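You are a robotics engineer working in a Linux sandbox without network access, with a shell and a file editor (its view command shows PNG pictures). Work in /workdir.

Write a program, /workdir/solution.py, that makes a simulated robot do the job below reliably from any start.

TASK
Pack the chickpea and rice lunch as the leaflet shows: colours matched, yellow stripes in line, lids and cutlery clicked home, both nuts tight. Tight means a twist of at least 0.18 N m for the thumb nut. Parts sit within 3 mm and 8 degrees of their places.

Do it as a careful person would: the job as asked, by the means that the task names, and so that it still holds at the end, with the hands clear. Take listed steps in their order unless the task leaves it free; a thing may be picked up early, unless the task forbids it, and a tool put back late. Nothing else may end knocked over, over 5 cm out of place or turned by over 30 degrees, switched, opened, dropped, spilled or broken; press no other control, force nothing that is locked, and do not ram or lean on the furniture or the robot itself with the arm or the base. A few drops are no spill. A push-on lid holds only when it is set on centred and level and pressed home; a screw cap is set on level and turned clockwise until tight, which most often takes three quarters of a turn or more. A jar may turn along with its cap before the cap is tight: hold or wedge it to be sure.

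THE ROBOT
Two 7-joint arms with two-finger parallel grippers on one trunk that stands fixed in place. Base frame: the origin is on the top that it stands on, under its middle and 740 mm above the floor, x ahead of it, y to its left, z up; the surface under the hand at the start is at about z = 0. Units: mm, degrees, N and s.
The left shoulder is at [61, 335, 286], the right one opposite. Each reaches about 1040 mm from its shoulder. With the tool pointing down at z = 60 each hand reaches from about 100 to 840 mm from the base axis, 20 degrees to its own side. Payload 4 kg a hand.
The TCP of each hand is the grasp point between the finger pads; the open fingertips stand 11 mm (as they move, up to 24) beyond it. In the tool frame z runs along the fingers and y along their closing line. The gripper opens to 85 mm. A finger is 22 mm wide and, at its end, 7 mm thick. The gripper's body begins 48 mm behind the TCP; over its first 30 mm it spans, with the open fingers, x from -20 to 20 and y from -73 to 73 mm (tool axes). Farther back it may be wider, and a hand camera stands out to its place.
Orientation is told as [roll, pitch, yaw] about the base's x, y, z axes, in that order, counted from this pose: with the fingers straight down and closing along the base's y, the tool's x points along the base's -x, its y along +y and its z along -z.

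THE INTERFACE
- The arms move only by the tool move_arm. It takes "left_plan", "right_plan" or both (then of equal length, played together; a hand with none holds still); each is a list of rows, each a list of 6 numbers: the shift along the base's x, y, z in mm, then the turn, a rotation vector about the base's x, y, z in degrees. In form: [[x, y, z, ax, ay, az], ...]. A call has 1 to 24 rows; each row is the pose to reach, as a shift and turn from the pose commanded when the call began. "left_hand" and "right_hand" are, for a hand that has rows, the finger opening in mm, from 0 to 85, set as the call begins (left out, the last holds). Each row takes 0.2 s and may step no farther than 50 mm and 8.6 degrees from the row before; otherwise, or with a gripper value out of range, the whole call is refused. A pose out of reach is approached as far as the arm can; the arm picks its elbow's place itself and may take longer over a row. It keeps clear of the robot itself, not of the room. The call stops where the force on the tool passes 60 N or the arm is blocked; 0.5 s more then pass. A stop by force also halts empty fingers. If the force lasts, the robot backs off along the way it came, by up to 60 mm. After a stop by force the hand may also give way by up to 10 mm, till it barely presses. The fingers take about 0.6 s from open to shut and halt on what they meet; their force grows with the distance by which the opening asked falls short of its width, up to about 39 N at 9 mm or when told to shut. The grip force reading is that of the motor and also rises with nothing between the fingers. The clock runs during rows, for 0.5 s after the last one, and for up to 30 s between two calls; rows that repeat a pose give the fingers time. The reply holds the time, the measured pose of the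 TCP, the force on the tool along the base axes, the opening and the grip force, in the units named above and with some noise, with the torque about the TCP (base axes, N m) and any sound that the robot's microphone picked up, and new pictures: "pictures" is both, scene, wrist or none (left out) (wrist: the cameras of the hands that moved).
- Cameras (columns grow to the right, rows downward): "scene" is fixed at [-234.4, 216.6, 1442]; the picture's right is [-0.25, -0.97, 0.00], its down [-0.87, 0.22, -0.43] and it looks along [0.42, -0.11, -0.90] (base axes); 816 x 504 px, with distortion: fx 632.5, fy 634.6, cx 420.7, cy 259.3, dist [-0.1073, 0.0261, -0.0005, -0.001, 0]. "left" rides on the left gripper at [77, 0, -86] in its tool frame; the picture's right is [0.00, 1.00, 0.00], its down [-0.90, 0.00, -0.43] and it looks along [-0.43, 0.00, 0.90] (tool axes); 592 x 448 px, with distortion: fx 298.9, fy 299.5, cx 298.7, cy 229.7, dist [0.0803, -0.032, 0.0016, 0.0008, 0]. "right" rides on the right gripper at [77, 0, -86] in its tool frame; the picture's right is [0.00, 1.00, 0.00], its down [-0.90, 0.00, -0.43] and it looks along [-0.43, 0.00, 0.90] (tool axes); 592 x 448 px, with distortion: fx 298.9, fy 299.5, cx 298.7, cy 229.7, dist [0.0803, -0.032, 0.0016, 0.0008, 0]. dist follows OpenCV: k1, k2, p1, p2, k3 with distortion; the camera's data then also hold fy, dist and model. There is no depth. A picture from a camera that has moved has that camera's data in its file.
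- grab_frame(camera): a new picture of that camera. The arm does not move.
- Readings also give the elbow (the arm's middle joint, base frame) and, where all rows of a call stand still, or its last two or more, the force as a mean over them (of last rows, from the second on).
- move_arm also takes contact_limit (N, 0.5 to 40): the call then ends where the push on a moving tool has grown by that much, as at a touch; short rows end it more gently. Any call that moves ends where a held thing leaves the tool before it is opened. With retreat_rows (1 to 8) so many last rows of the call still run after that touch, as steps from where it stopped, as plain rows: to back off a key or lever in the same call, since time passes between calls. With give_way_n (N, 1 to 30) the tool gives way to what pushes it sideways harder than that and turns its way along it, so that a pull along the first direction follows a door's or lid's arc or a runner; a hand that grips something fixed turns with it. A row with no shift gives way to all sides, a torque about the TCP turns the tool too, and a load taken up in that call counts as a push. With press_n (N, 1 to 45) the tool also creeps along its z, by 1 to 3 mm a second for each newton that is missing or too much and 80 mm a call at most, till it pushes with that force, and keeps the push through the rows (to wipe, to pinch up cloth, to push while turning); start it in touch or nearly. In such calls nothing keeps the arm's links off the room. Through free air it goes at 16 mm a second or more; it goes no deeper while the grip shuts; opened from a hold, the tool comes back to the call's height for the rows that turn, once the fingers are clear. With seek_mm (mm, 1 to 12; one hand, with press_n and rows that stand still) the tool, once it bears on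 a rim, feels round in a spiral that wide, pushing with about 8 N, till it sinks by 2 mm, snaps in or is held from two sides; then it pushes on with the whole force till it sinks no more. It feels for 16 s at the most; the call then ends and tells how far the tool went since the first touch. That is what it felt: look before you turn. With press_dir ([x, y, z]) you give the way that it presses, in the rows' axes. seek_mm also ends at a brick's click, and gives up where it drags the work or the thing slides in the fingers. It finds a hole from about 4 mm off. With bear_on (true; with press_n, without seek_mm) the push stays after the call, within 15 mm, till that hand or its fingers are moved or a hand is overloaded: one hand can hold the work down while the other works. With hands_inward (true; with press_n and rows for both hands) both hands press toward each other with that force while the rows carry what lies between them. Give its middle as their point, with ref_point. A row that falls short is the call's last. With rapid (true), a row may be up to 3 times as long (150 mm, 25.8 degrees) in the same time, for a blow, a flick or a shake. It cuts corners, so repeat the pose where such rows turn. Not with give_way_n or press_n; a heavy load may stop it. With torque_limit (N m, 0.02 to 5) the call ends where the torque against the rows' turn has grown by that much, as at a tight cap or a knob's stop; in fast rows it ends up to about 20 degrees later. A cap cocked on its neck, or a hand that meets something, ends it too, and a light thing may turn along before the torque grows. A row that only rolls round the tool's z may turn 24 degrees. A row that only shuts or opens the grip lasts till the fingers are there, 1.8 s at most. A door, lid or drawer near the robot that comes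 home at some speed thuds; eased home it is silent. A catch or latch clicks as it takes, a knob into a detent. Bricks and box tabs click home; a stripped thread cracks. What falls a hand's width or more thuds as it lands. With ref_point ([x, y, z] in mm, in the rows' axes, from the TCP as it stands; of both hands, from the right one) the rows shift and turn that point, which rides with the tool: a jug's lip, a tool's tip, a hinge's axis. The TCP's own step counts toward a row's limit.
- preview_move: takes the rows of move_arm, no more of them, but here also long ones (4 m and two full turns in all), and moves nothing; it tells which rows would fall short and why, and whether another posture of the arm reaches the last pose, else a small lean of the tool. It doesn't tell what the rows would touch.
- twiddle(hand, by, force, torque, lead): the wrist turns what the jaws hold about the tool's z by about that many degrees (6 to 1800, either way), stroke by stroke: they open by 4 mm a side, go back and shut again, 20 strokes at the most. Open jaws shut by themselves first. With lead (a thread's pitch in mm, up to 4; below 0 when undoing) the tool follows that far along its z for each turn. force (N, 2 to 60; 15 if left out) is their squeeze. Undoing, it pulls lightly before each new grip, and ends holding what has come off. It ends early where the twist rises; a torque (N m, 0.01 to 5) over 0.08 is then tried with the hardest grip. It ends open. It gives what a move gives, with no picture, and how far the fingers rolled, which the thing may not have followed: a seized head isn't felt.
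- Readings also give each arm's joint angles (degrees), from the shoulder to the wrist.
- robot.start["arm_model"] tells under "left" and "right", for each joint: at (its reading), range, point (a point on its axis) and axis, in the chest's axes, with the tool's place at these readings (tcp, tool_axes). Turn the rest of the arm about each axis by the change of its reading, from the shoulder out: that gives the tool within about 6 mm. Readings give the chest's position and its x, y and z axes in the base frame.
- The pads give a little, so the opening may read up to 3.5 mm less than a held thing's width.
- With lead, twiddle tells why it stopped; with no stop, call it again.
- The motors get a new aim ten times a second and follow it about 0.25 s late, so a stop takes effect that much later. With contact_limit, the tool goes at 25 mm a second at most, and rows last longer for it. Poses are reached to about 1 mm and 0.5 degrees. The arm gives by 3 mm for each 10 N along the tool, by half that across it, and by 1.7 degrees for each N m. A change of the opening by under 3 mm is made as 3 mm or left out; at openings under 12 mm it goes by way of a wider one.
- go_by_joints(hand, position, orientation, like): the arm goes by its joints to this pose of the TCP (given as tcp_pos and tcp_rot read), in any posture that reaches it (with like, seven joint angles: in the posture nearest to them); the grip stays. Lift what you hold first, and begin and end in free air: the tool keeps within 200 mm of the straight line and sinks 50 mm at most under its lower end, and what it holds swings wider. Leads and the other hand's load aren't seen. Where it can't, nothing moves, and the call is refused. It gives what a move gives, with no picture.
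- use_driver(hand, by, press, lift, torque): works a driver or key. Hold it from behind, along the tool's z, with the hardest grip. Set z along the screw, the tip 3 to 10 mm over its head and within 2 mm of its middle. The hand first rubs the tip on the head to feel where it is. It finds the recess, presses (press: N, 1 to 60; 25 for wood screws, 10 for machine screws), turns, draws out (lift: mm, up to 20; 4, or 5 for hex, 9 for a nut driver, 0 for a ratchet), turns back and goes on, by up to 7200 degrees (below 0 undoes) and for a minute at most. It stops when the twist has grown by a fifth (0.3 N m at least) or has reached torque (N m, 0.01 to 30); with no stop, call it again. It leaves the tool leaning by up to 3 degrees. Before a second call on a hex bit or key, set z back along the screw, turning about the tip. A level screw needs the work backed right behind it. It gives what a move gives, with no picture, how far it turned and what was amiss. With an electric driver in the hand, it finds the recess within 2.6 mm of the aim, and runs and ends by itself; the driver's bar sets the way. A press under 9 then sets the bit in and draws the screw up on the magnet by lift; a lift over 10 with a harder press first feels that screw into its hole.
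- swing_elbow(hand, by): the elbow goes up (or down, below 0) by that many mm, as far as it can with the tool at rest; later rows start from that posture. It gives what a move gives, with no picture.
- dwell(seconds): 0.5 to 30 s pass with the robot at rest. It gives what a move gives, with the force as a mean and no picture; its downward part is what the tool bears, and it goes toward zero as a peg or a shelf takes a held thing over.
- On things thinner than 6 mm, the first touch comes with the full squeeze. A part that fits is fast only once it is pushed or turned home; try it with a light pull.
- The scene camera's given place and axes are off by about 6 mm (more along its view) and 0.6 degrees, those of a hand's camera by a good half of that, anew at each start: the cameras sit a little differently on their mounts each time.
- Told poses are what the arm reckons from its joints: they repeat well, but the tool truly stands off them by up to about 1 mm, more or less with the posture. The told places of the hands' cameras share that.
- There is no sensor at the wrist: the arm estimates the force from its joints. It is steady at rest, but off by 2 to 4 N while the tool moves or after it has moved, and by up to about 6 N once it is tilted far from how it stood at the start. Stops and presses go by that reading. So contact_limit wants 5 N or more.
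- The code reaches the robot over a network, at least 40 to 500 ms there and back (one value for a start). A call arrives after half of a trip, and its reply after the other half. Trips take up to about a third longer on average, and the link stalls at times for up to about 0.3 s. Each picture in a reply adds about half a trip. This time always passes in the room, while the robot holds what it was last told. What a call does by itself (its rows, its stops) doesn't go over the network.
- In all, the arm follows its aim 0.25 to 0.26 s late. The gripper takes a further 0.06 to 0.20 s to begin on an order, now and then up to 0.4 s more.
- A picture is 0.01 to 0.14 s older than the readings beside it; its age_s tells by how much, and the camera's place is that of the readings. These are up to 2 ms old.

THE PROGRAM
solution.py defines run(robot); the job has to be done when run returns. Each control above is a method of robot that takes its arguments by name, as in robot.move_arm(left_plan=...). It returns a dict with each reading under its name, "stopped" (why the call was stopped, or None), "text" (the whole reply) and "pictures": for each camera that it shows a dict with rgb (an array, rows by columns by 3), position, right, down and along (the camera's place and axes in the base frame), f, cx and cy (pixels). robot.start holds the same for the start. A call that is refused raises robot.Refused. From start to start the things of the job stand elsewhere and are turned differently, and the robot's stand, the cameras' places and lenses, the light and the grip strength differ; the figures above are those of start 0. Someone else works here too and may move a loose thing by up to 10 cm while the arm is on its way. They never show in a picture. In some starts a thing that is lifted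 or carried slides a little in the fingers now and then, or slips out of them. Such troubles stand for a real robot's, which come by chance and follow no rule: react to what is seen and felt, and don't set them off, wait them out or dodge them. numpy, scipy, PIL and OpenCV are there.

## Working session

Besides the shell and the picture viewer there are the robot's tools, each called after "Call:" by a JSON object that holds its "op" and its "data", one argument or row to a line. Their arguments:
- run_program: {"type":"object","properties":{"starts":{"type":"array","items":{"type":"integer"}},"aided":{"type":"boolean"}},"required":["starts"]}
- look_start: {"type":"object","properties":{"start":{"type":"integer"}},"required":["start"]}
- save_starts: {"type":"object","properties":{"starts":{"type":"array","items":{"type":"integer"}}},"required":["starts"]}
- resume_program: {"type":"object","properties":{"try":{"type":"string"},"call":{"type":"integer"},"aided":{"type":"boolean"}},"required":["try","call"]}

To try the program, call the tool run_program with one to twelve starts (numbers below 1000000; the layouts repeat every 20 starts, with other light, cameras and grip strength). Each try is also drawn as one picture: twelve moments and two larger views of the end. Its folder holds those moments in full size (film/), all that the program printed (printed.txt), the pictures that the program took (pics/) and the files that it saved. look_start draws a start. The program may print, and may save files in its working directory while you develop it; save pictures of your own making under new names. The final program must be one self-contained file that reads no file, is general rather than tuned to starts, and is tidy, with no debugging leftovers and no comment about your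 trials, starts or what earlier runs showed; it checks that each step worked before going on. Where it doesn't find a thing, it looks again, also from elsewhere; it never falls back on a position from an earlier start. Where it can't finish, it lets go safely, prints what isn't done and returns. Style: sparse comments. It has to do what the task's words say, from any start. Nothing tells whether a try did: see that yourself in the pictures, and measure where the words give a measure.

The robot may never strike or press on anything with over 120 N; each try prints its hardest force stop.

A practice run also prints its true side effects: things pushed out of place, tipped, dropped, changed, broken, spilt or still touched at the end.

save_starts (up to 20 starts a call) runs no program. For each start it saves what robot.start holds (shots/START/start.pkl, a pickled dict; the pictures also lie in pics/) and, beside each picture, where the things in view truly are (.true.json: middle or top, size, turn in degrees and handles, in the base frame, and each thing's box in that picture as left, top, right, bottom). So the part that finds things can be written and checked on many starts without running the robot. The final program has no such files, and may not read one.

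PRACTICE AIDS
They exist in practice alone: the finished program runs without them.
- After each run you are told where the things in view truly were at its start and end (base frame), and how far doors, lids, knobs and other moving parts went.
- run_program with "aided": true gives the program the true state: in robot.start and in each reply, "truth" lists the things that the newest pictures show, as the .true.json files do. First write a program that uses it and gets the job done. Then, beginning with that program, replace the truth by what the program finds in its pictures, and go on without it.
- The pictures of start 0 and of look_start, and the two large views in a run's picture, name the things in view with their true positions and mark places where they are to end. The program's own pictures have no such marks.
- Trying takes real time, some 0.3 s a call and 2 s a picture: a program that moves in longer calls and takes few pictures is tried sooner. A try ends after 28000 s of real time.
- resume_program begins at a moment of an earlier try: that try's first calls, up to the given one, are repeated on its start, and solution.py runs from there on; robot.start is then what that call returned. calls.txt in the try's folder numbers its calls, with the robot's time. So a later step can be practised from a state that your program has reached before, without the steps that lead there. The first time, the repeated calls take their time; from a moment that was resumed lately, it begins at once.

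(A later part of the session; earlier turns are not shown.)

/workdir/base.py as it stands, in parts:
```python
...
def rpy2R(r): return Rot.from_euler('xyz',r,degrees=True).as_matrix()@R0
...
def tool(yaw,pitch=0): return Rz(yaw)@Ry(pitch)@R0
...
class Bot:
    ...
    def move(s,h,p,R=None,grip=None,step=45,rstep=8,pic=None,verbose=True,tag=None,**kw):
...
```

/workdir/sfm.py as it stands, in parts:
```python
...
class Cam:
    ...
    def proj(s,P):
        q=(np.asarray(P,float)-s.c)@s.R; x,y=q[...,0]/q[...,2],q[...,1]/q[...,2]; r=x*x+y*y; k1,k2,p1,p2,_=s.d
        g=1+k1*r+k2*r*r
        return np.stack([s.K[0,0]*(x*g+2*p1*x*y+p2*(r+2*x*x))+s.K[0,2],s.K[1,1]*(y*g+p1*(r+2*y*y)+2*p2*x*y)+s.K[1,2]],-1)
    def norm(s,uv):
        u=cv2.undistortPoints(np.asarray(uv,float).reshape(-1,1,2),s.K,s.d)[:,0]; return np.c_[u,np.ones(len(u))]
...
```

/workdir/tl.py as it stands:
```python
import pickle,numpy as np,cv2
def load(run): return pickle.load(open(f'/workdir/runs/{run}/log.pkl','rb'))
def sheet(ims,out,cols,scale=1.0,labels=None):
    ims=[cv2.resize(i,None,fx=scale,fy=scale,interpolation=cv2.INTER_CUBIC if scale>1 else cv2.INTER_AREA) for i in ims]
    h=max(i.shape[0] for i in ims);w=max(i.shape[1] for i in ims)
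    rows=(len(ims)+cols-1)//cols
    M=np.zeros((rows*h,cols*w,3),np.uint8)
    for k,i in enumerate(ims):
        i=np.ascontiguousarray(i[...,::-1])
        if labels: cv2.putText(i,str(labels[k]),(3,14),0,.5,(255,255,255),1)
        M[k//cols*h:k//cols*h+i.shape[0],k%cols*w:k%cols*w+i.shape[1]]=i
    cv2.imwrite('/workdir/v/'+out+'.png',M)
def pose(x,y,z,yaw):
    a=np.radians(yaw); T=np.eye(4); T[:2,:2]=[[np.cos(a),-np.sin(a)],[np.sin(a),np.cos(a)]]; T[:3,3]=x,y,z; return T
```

```bash
cd /workdir
python3 - <<'E'
from tl import *
L=load('004_start10')
ims=[r['pictures'][c]['rgb'] for t,c,r in L if t=='survey']
L=load('004_start13'); ims+=[r['pictures'][c]['rgb'] for t,c,r in L if t in('lunch spoon','rice tub lid')]
L=load('004_start11'); ims+=[r['pictures'][c]['rgb'] for t,c,r in L if t in('lunch spoon','chili pot')]
sheet(ims[:12],'a',3,1)
E
```

```text
(no output)
```

View /workdir/v/a.png

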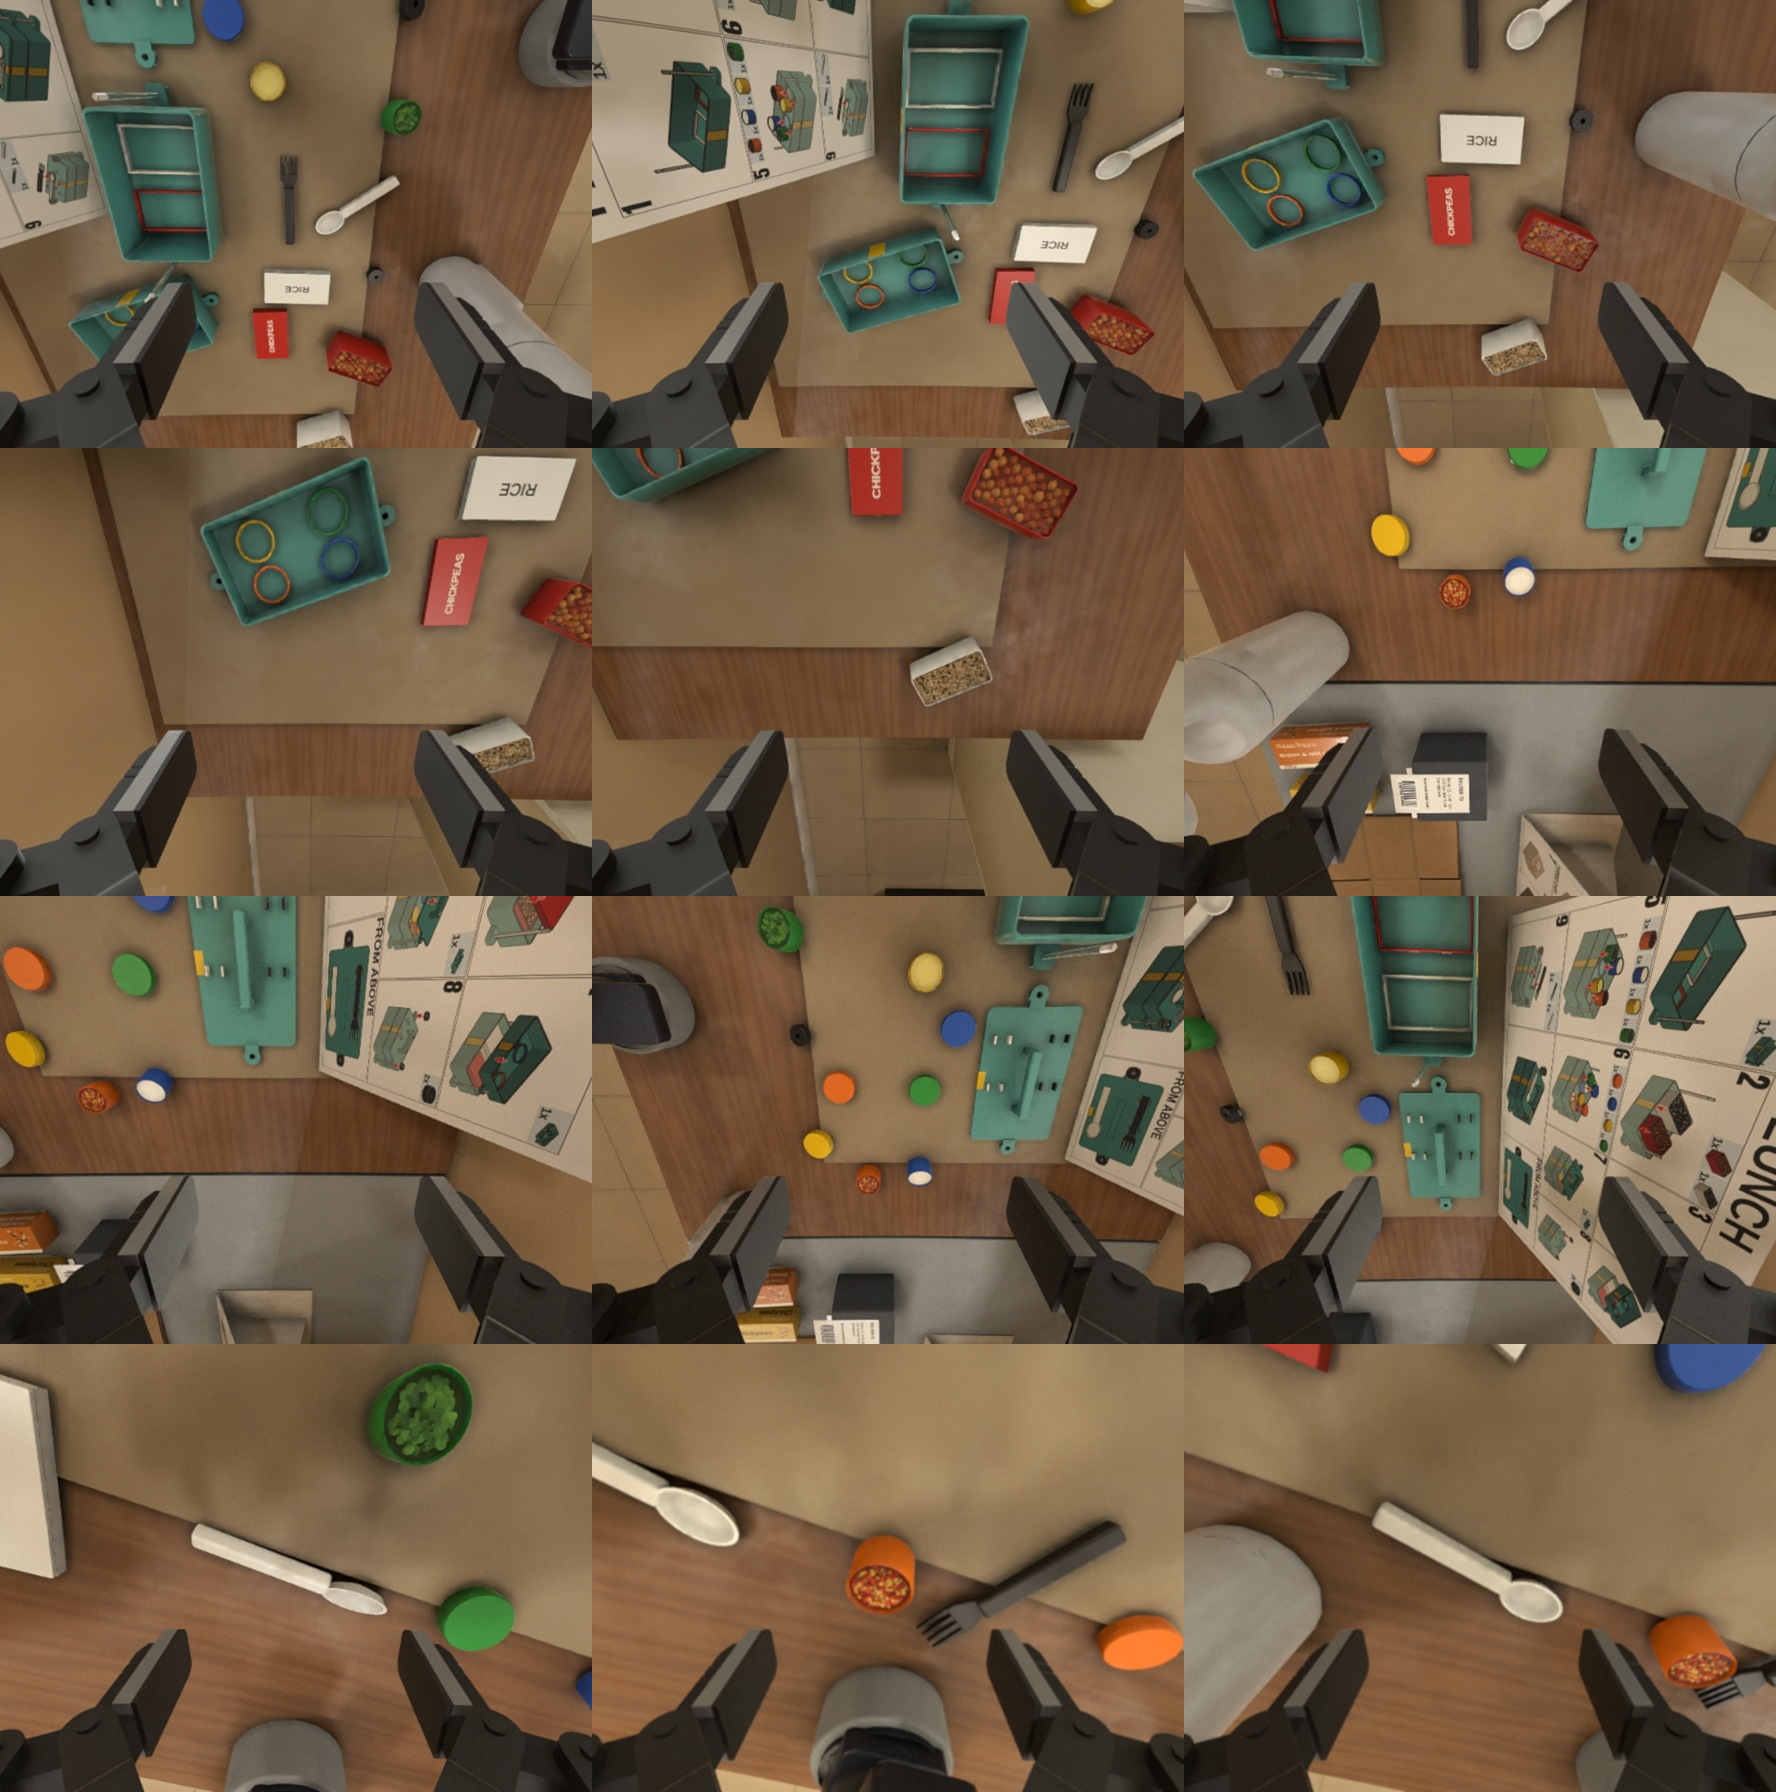

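```bash
cd /workdir; cat > cs.py <<'E'
from sfm import *
import collections
S=collections.defaultdict(list)
def feat(c):
    l=np.log(np.asarray(c,float)+6); return np.stack([l[...,0]-l[...,1],l[...,1]-l[...,2],l.mean(-1)],-1)
for s in (3,4,6,10,11,13,15,16):
    L=load(f'004_start{s}'); T={t['name']:t for t in L[-1][2]}
    for h in ('left','right'):
      out=[]
      for t,c,r in L[:-1]:
        if c!=h: continue
        C=Cam(r['pictures'][c]); f=feat(cv2.blur(C.rgb,(3,3)))
        g=f[:265].reshape(-1,3); m=np.array([.22,.3])
        for w in (.15,.1,.06,.06): 
            k=np.hypot(*(g[:,:2]-m).T)<w; m=np.median(g[k,:2],0)
        ref=np.r_[m,np.median(g[k,2])]; out.append(ref)
        def add(n,P):
            u=C.proj(P)
            if 5<u[0]<586 and 5<u[1]<260 and (P-C.c)@C.R[:,2]>0: S[n].append(f[int(u[1]),int(u[0])]-ref)
        for n,t in T.items():
            P=np.array(t['centre'],float); Tm=pose(*P,t['yaw'])
            if 'cap' in n or n.endswith('pot'): add(n,P+[0,0,t['size'][2]/2-2])
            if n.endswith('pot') or n.endswith('tub'):
                d=C.c-P; 
                if np.hypot(*d[:2])>.5*d[2] and n.endswith('pot'): d[2]=0; add(n+' side',P+d/np.linalg.norm(d)*19)
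            if n.endswith('tub'):
                add(n,P+[0,0,20])
                for sg in(-1,1):
                    q=Tm@[26*sg,0,0,1]; 
                    if (C.c-q[:3])@Tm[:3,0]*sg>.4*C.c[2]: add(n+' side',q[:3])
            if 'lid' in n: add(n,(Tm@[18,30,6,1])[:3])
            if 'spoon' in n: add(n,(Tm@[45,0,0,1])[:3])
            if 'cover' in n: add(n,(Tm@[60,30,-14,1])[:3])
        add('wood',np.array([90,-150.,0]));add('wood',np.array([100,170.,0])); add('base',np.array([100,330.,80]))
        S['finger'].append(f[360,130]-ref)
      out=np.array(out); print(s,h,np.round(np.median(out,0),2),np.round(out.std(0),2),end=' | ')
    print()
for n,v in sorted(S.items()):
    v=np.array(v); print(f'{n:22s}{len(v):3d}',*[np.round(np.percentile(v[:,k],[8,50,92]),2) for k in range(3)])
E
python3 cs.py
```

```text
3 left [0.18 0.32 4.94] [0.04 0.02 0.07] | 3 right [0.21 0.35 4.85] [0.02 0.01 0.13] | 
4 left [0.19 0.35 4.71] [0.   0.   0.04] | 4 right [0.16 0.32 4.72] [0.04 0.01 0.1 ] | 
6 left [0.18 0.32 4.95] [0.01 0.01 0.05] | 6 right [0.18 0.32 4.88] [0.05 0.02 0.06] | 
10 left [0.18 0.3  4.61] [0.01 0.01 0.03] | 10 right [0.21 0.33 4.61] [0.01 0.01 0.1 ] | 
11 left [0.19 0.33 4.75] [0.01 0.01 0.04] | 11 right [0.17 0.32 4.83] [0.05 0.01 0.08] | 
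13 left [0.17 0.32 4.9 ] [0.05 0.01 0.07] | 13 right [0.18 0.3  4.78] [0.04 0.01 0.08] | 
15 left [0.17 0.33 4.51] [0.05 0.02 0.07] | 15 right [0.2  0.35 4.78] [0.01 0.   0.07] | 
16 left [0.18 0.34 4.73] [0.01 0.01 0.06] | 16 right [0.19 0.35 4.69] [0.01 0.01 0.09] | 
base                   26 [-0.1   0.    0.03] [-0.17  0.    0.04] [-0.08  0.01  0.2 ]
blue pot cap           35 [-0.62 -0.47 -0.33] [-0.86 -0.79 -0.68] [-0.27 -0.1   0.09]
chickpea tub           20 [-0.01  0.31  0.57] [-0.09  0.25  0.33] [-0.62 -0.18  0.12]
chickpea tub lid       26 [0.02 0.64 0.89] [-0.21 -0.15 -0.07] [-0.31 -0.1   0.25]
chickpea tub side      12 [-0.57 -0.33  0.97] [-0.19 -0.04  0.12] [-1.18 -0.66  0.02]
chili pot              39 [-0.02  0.33  0.51] [-0.06  0.31  0.42] [-0.41 -0.2  -0.01]
chili pot side         17 [-0.47  0.56  0.61] [-0.13  0.89  1.15] [-1.01 -0.72 -0.03]
cilantro pot           34 [-0.66 -0.51  0.  ] [-0.03  0.41  0.5 ] [-0.64 -0.4   0.04]
cilantro pot side      15 [-0.91 -0.86  0.02] [0.1  0.58 0.65] [-1.11 -0.9  -0.27]
finger                158 [-0.16 -0.1  -0.01] [-0.23 -0.18 -0.07] [-1.22 -0.79  0.08]
green pot cap          37 [-0.93 -0.73 -0.43] [-0.02  0.37  0.53] [-0.35 -0.15  0.06]
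lemon pot              41 [-0.25 -0.09 -0.02] [-0.16  0.21  0.31] [-0.06  0.49  0.63]
lemon pot side         25 [-0.72  0.1   0.13] [-0.16  1.24  1.97] [-1.02 -0.73 -0.01]
lunch box cover        26 [-0.7  -0.57 -0.  ] [-0.21 -0.18 -0.03] [-0.47 -0.    0.18]
lunch spoon            56 [-0.13 -0.12 -0.02] [-0.21 -0.18 -0.03] [-0.03  0.52  0.66]
orange pot cap         48 [-0.58  0.44  0.54] [-0.19  0.48  0.88] [-0.41 -0.1   0.13]
rice tub               17 [-0.14  0.03  0.07] [-0.02  0.07  0.13] [-0.27 -0.08  0.18]
rice tub lid           37 [-0.18 -0.13 -0.09] [-0.32 -0.19 -0.15] [0.42 0.64 0.75]
rice tub side           5 [-0.52 -0.01 -0.  ] [-0.16 -0.02 -0.01] [-0.3  -0.03  0.12]
wood                   53 [-0.11  0.07  0.16] [-0.05  0.01  0.06] [-0.33 -0.15  0.09]
yellow pot cap         31 [-0.1   0.07  0.09] [-0.02  0.98  1.59] [-0.28  0.02  0.33]
yogurt pot             25 [-0.21 -0.14 -0.02] [-0.25 -0.21 -0.03] [0.01 0.62 0.7 ]
yogurt pot side        20 [-0.65 -0.48  0.01] [-0.86 -0.77  0.02] [-0.94 -0.65 -0.03]
```

```bash
cd /workdir; python3 - <<'E'
import pickle,numpy as np
from base import *
for s in range(0,20,2):
    d=pickle.load(open(f'shots/{s}/start.pkl','rb')); o=[]
    for h in ('left','right'):
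        p=d['pictures'][h]; R=rpy2R(d[h+'_tcp_rot']); A=np.stack([p['right'],p['down'],p['along']],1)
        N=np.array([[0,1,0],[-.9026,0,-.4305],[-.4305,0,.9026]]).T
        o+=[np.round(R.T@(p['position']-d[h+'_tcp_pos']),1),np.round(Rot.from_matrix(N.T@R.T@A).as_rotvec(degrees=True),2)]
    print(s,*o,p['cx'],p['cy'],p['dist'])
E
```

```text
0 [ 76.5   0.5 -85.8] [-0.05 -0.01 -0.02] [ 75.7   0.3 -86.6] [-0.04  0.06 -0.05] 298.7 229.7 [ 0.0803 -0.032   0.0016  0.0008  0.    ]
2 [ 76.3  -0.4 -85.7] [ 0.08 -0.02 -0.02] [ 76.8  -1.2 -86.7] [0.08 0.01 0.01] 298.7 229.7 [ 0.0803 -0.032   0.0016  0.0008  0.    ]
4 [ 76.7   0.7 -85.8] [ 0.12 -0.04  0.01] [ 76.    1.3 -86.9] [ 0.09 -0.04 -0.01] 298.7 229.7 [ 0.0803 -0.032   0.0016  0.0008  0.    ]
6 [ 76.6   0.3 -85.7] [-0.03  0.    0.02] [ 75.6  -0.2 -86.8] [-0.04 -0.06  0.02] 298.7 229.7 [ 0.0803 -0.032   0.0016  0.0008  0.    ]
8 [ 76.5  -0.5 -85.8] [0.06 0.   0.02] [ 77.1  -1.4 -87. ] [0.02 0.02 0.  ] 298.7 229.7 [ 0.0803 -0.032   0.0016  0.0008  0.    ]
10 [ 76.9  -0.7 -86.1] [ 0.03 -0.01  0.03] [ 77.   -1.7 -87.1] [ 0.1   0.03 -0.02] 298.7 229.7 [ 0.0803 -0.032   0.0016  0.0008  0.    ]
12 [ 77.6  -0.4 -86.1] [-0.01 -0.01 -0.04] [ 78.3   0.1 -87. ] [-0.04 -0.01 -0.03] 298.7 229.7 [ 0.0803 -0.032   0.0016  0.0008  0.    ]
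14 [ 77.2   0.  -85.9] [ 0.06 -0.01 -0.06] [ 77.2   1.  -86.7] [ 0.09 -0.04 -0.06] 298.7 229.7 [ 0.0803 -0.032   0.0016  0.0008  0.    ]
16 [ 76.2   0.1 -85.7] [-0.07  0.   -0.  ] [ 75.2  -0.9 -87. ] [-0.05 -0.05  0.05] 298.7 229.7 [ 0.0803 -0.032   0.0016  0.0008  0.    ]
18 [ 76.3  -0.6 -86. ] [-0.01  0.02  0.02] [ 76.4  -0.9 -87. ] [ 0.03 -0.03  0.01] 298.7 229.7 [ 0.0803 -0.032   0.0016  0.0008  0.    ]
```

```bash
cd /workdir; cat > ex1.py <<'E'
def run(robot):
    b=Bot(robot); out=[]
    for h,P in (('left',[(400,200),(300,550),(520,100)]),('right',[(400,-200),(250,0),(500,100)])):
        for x,y in P:
            for yaw in (45,135,225,315):
                b.move(h,[x,y,300],tool(yaw),verbose=False)
                d=robot.move_arm(**{h+'_plan':[[0]*6]*2},pictures='wrist')
                p=d['pictures'][h]; R=rpy2R(d[h+'_tcp_rot']); A=np.stack([p['right'],p['down'],p['along']],1)
                N=np.array([[0,1,0],[-.9026,0,-.4305],[-.4305,0,.9026]]).T
                out.append(f"{h} {x} {y} {yaw} {np.round(R.T@(p['position']-d[h+'_tcp_pos']),1)} {np.round(Rot.from_matrix(N.T@R.T@A).as_rotvec(degrees=True),2)}")
        b.move(h,[350,500 if h=='left' else -300,300],verbose=False)
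    print('\n'.join(out))
E
cat base.py ex1.py > solution.py
```

```text
(no output)
```

Call:
{"op": "run_program", "data": {
  "starts": [8]
}}

```text
start 8: the program ran to its end; ended at 136 s after 55 calls; force stops 0; side effects: none; picture: runs/005_start8/film.png
truly, at the start (base frame, mm): deep lunch tier middle [475.0, 191.0, 70.0], turned -90.0 degrees; chickpea tub middle [334.0, 471.0, 29.0], turned -35.0 degrees; shallow lunch tier middle [515.0, 526.0, 28.0], turned -100.0 degrees; cilantro pot middle [352.0, -137.0, 21.0], turned 4.0 degrees; lemon pot middle [419.0, 28.0, 21.0], turned -150.0 degrees; yogurt pot middle [361.0, -202.0, 21.0], turned 138.0 degrees; chili pot middle [219.0, -298.0, 15.0], turned -124.0 degrees; lunch box cover middle [480.0, -174.0, 24.0], turned -97.0 degrees; rice tub lid middle [179.0, 201.0, 10.0], turned 7.0 degrees; chickpea tub lid middle [181.0, 447.0, 11.0], turned -84.0 degrees; green pot cap middle [193.0, -2.0, 12.0], turned 12.0 degrees; yellow pot cap middle [194.0, 99.0, 12.0], turned -120.0 degrees; blue pot cap middle [348.0, -25.0, 12.0], turned -62.0 degrees; orange pot cap middle [261.0, -3.0, 12.0], turned -9.0 degrees; lunch spoon middle [257.0, 172.0, 12.0], turned -90.0 degrees; lunch fork middle [357.0, 140.0, 12.0], turned -72.0 degrees
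truly, at the end (base frame, mm): deep lunch tier middle [475.0, 191.0, 70.0], turned -90.0 degrees; rice tub middle [275.0, 621.0, 29.0], turned 134.0 degrees; chickpea tub middle [334.0, 471.0, 29.0], turned -35.0 degrees; shallow lunch tier middle [515.0, 526.0, 28.0], turned -100.0 degrees; cilantro pot middle [352.0, -137.0, 21.0], turned 4.0 degrees; lemon pot middle [419.0, 28.0, 21.0], turned -150.0 degrees; yogurt pot middle [361.0, -202.0, 21.0], turned 138.0 degrees; chili pot middle [219.0, -298.0, 15.0], turned -124.0 degrees; lunch box cover middle [480.0, -174.0, 24.0], turned -97.0 degrees; rice tub lid middle [179.0, 201.0, 10.0], turned 7.0 degrees; chickpea tub lid middle [181.0, 447.0, 11.0], turned -84.0 degrees; green pot cap middle [193.0, -2.0, 12.0], turned 12.0 degrees; yellow pot cap middle [194.0, 99.0, 12.0], turned -120.0 degrees; blue pot cap middle [348.0, -25.0, 12.0], turned -62.0 degrees; orange pot cap middle [261.0, -3.0, 12.0], turned -9.0 degrees; lunch spoon middle [257.0, 172.0, 12.0], turned -90.0 degrees
left 400 200 45 [ 77.2  -0.7 -85.9] [ 0.08 -0.05  0.03]
left 400 200 135 [ 77.7   0.4 -86.1] [-0.04  0.02  0.1 ]
left 400 200 225 [ 76.7   0.6 -85.9] [-0.07  0.01  0.01]
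left 400 200 315 [ 76.1   0.1 -85.9] [-0.01 -0.06  0.04]
left 300 550 45 [ 77.1  -0.7 -86. ] [ 0.07  0.01 -0.02]
left 300 550 135 [ 77.4   0.2 -85.9] [0.04 0.05 0.05]
left 300 550 225 [ 76.8   0.6 -85.7] [-0.06 -0.06 -0.02]
left 300 550 315 [ 76.3  -0.4 -85.7] [ 0.07 -0.03 -0.01]
left 520 100 45 [ 76.7  -0.4 -85.9] [0.06 0.01 0.06]
left 520 100 135 [ 77.4  -0.1 -85.9] [-0.01  0.02  0.05]
left 520 100 225 [ 76.5   0.6 -86. ] [-0.   -0.01  0.03]
left 520 100 315 [ 76.4  -0.3 -85.6] [ 0.03  0.   -0.02]
right 400 -200 45 [ 77.7  -0.9 -86.9] [0.01 0.03 0.05]
right 400 -200 135 [ 77.7   1.4 -87.1] [ 0.02 -0.02  0.01]
right 400 -200 225 [ 75.5   0.7 -87.1] [ 0.02 -0.    0.06]
right 400 -200 315 [ 76.2  -1.3 -87.3] [-0.01 -0.02 -0.01]
right 250 0 45 [ 77.8  -0.8 -86.9] [ 0.09 -0.06  0.06]
right 250 0 135 [ 77.4   1.2 -86.8] [-0.02 -0.02  0.01]
right 250 0 225 [ 75.5   0.7 -86.9] [-0.02 -0.08  0.03]
right 250 0 315 [ 76.1  -1.1 -87. ] [ 0.05 -0.01  0.03]
right 500 100 45 [ 78.1  -0.8 -87.1] [ 0.05 -0.02 -0.03]
right 500 100 135 [ 77.9   1.1 -87. ] [0.03 0.03 0.07]
right 500 100 225 [ 75.4   1.1 -87.1] [ 0.03 -0.05  0.05]
right 500 100 315 [ 76.2  -0.9 -86.8] [-0.02 -0.02  0.01]
```

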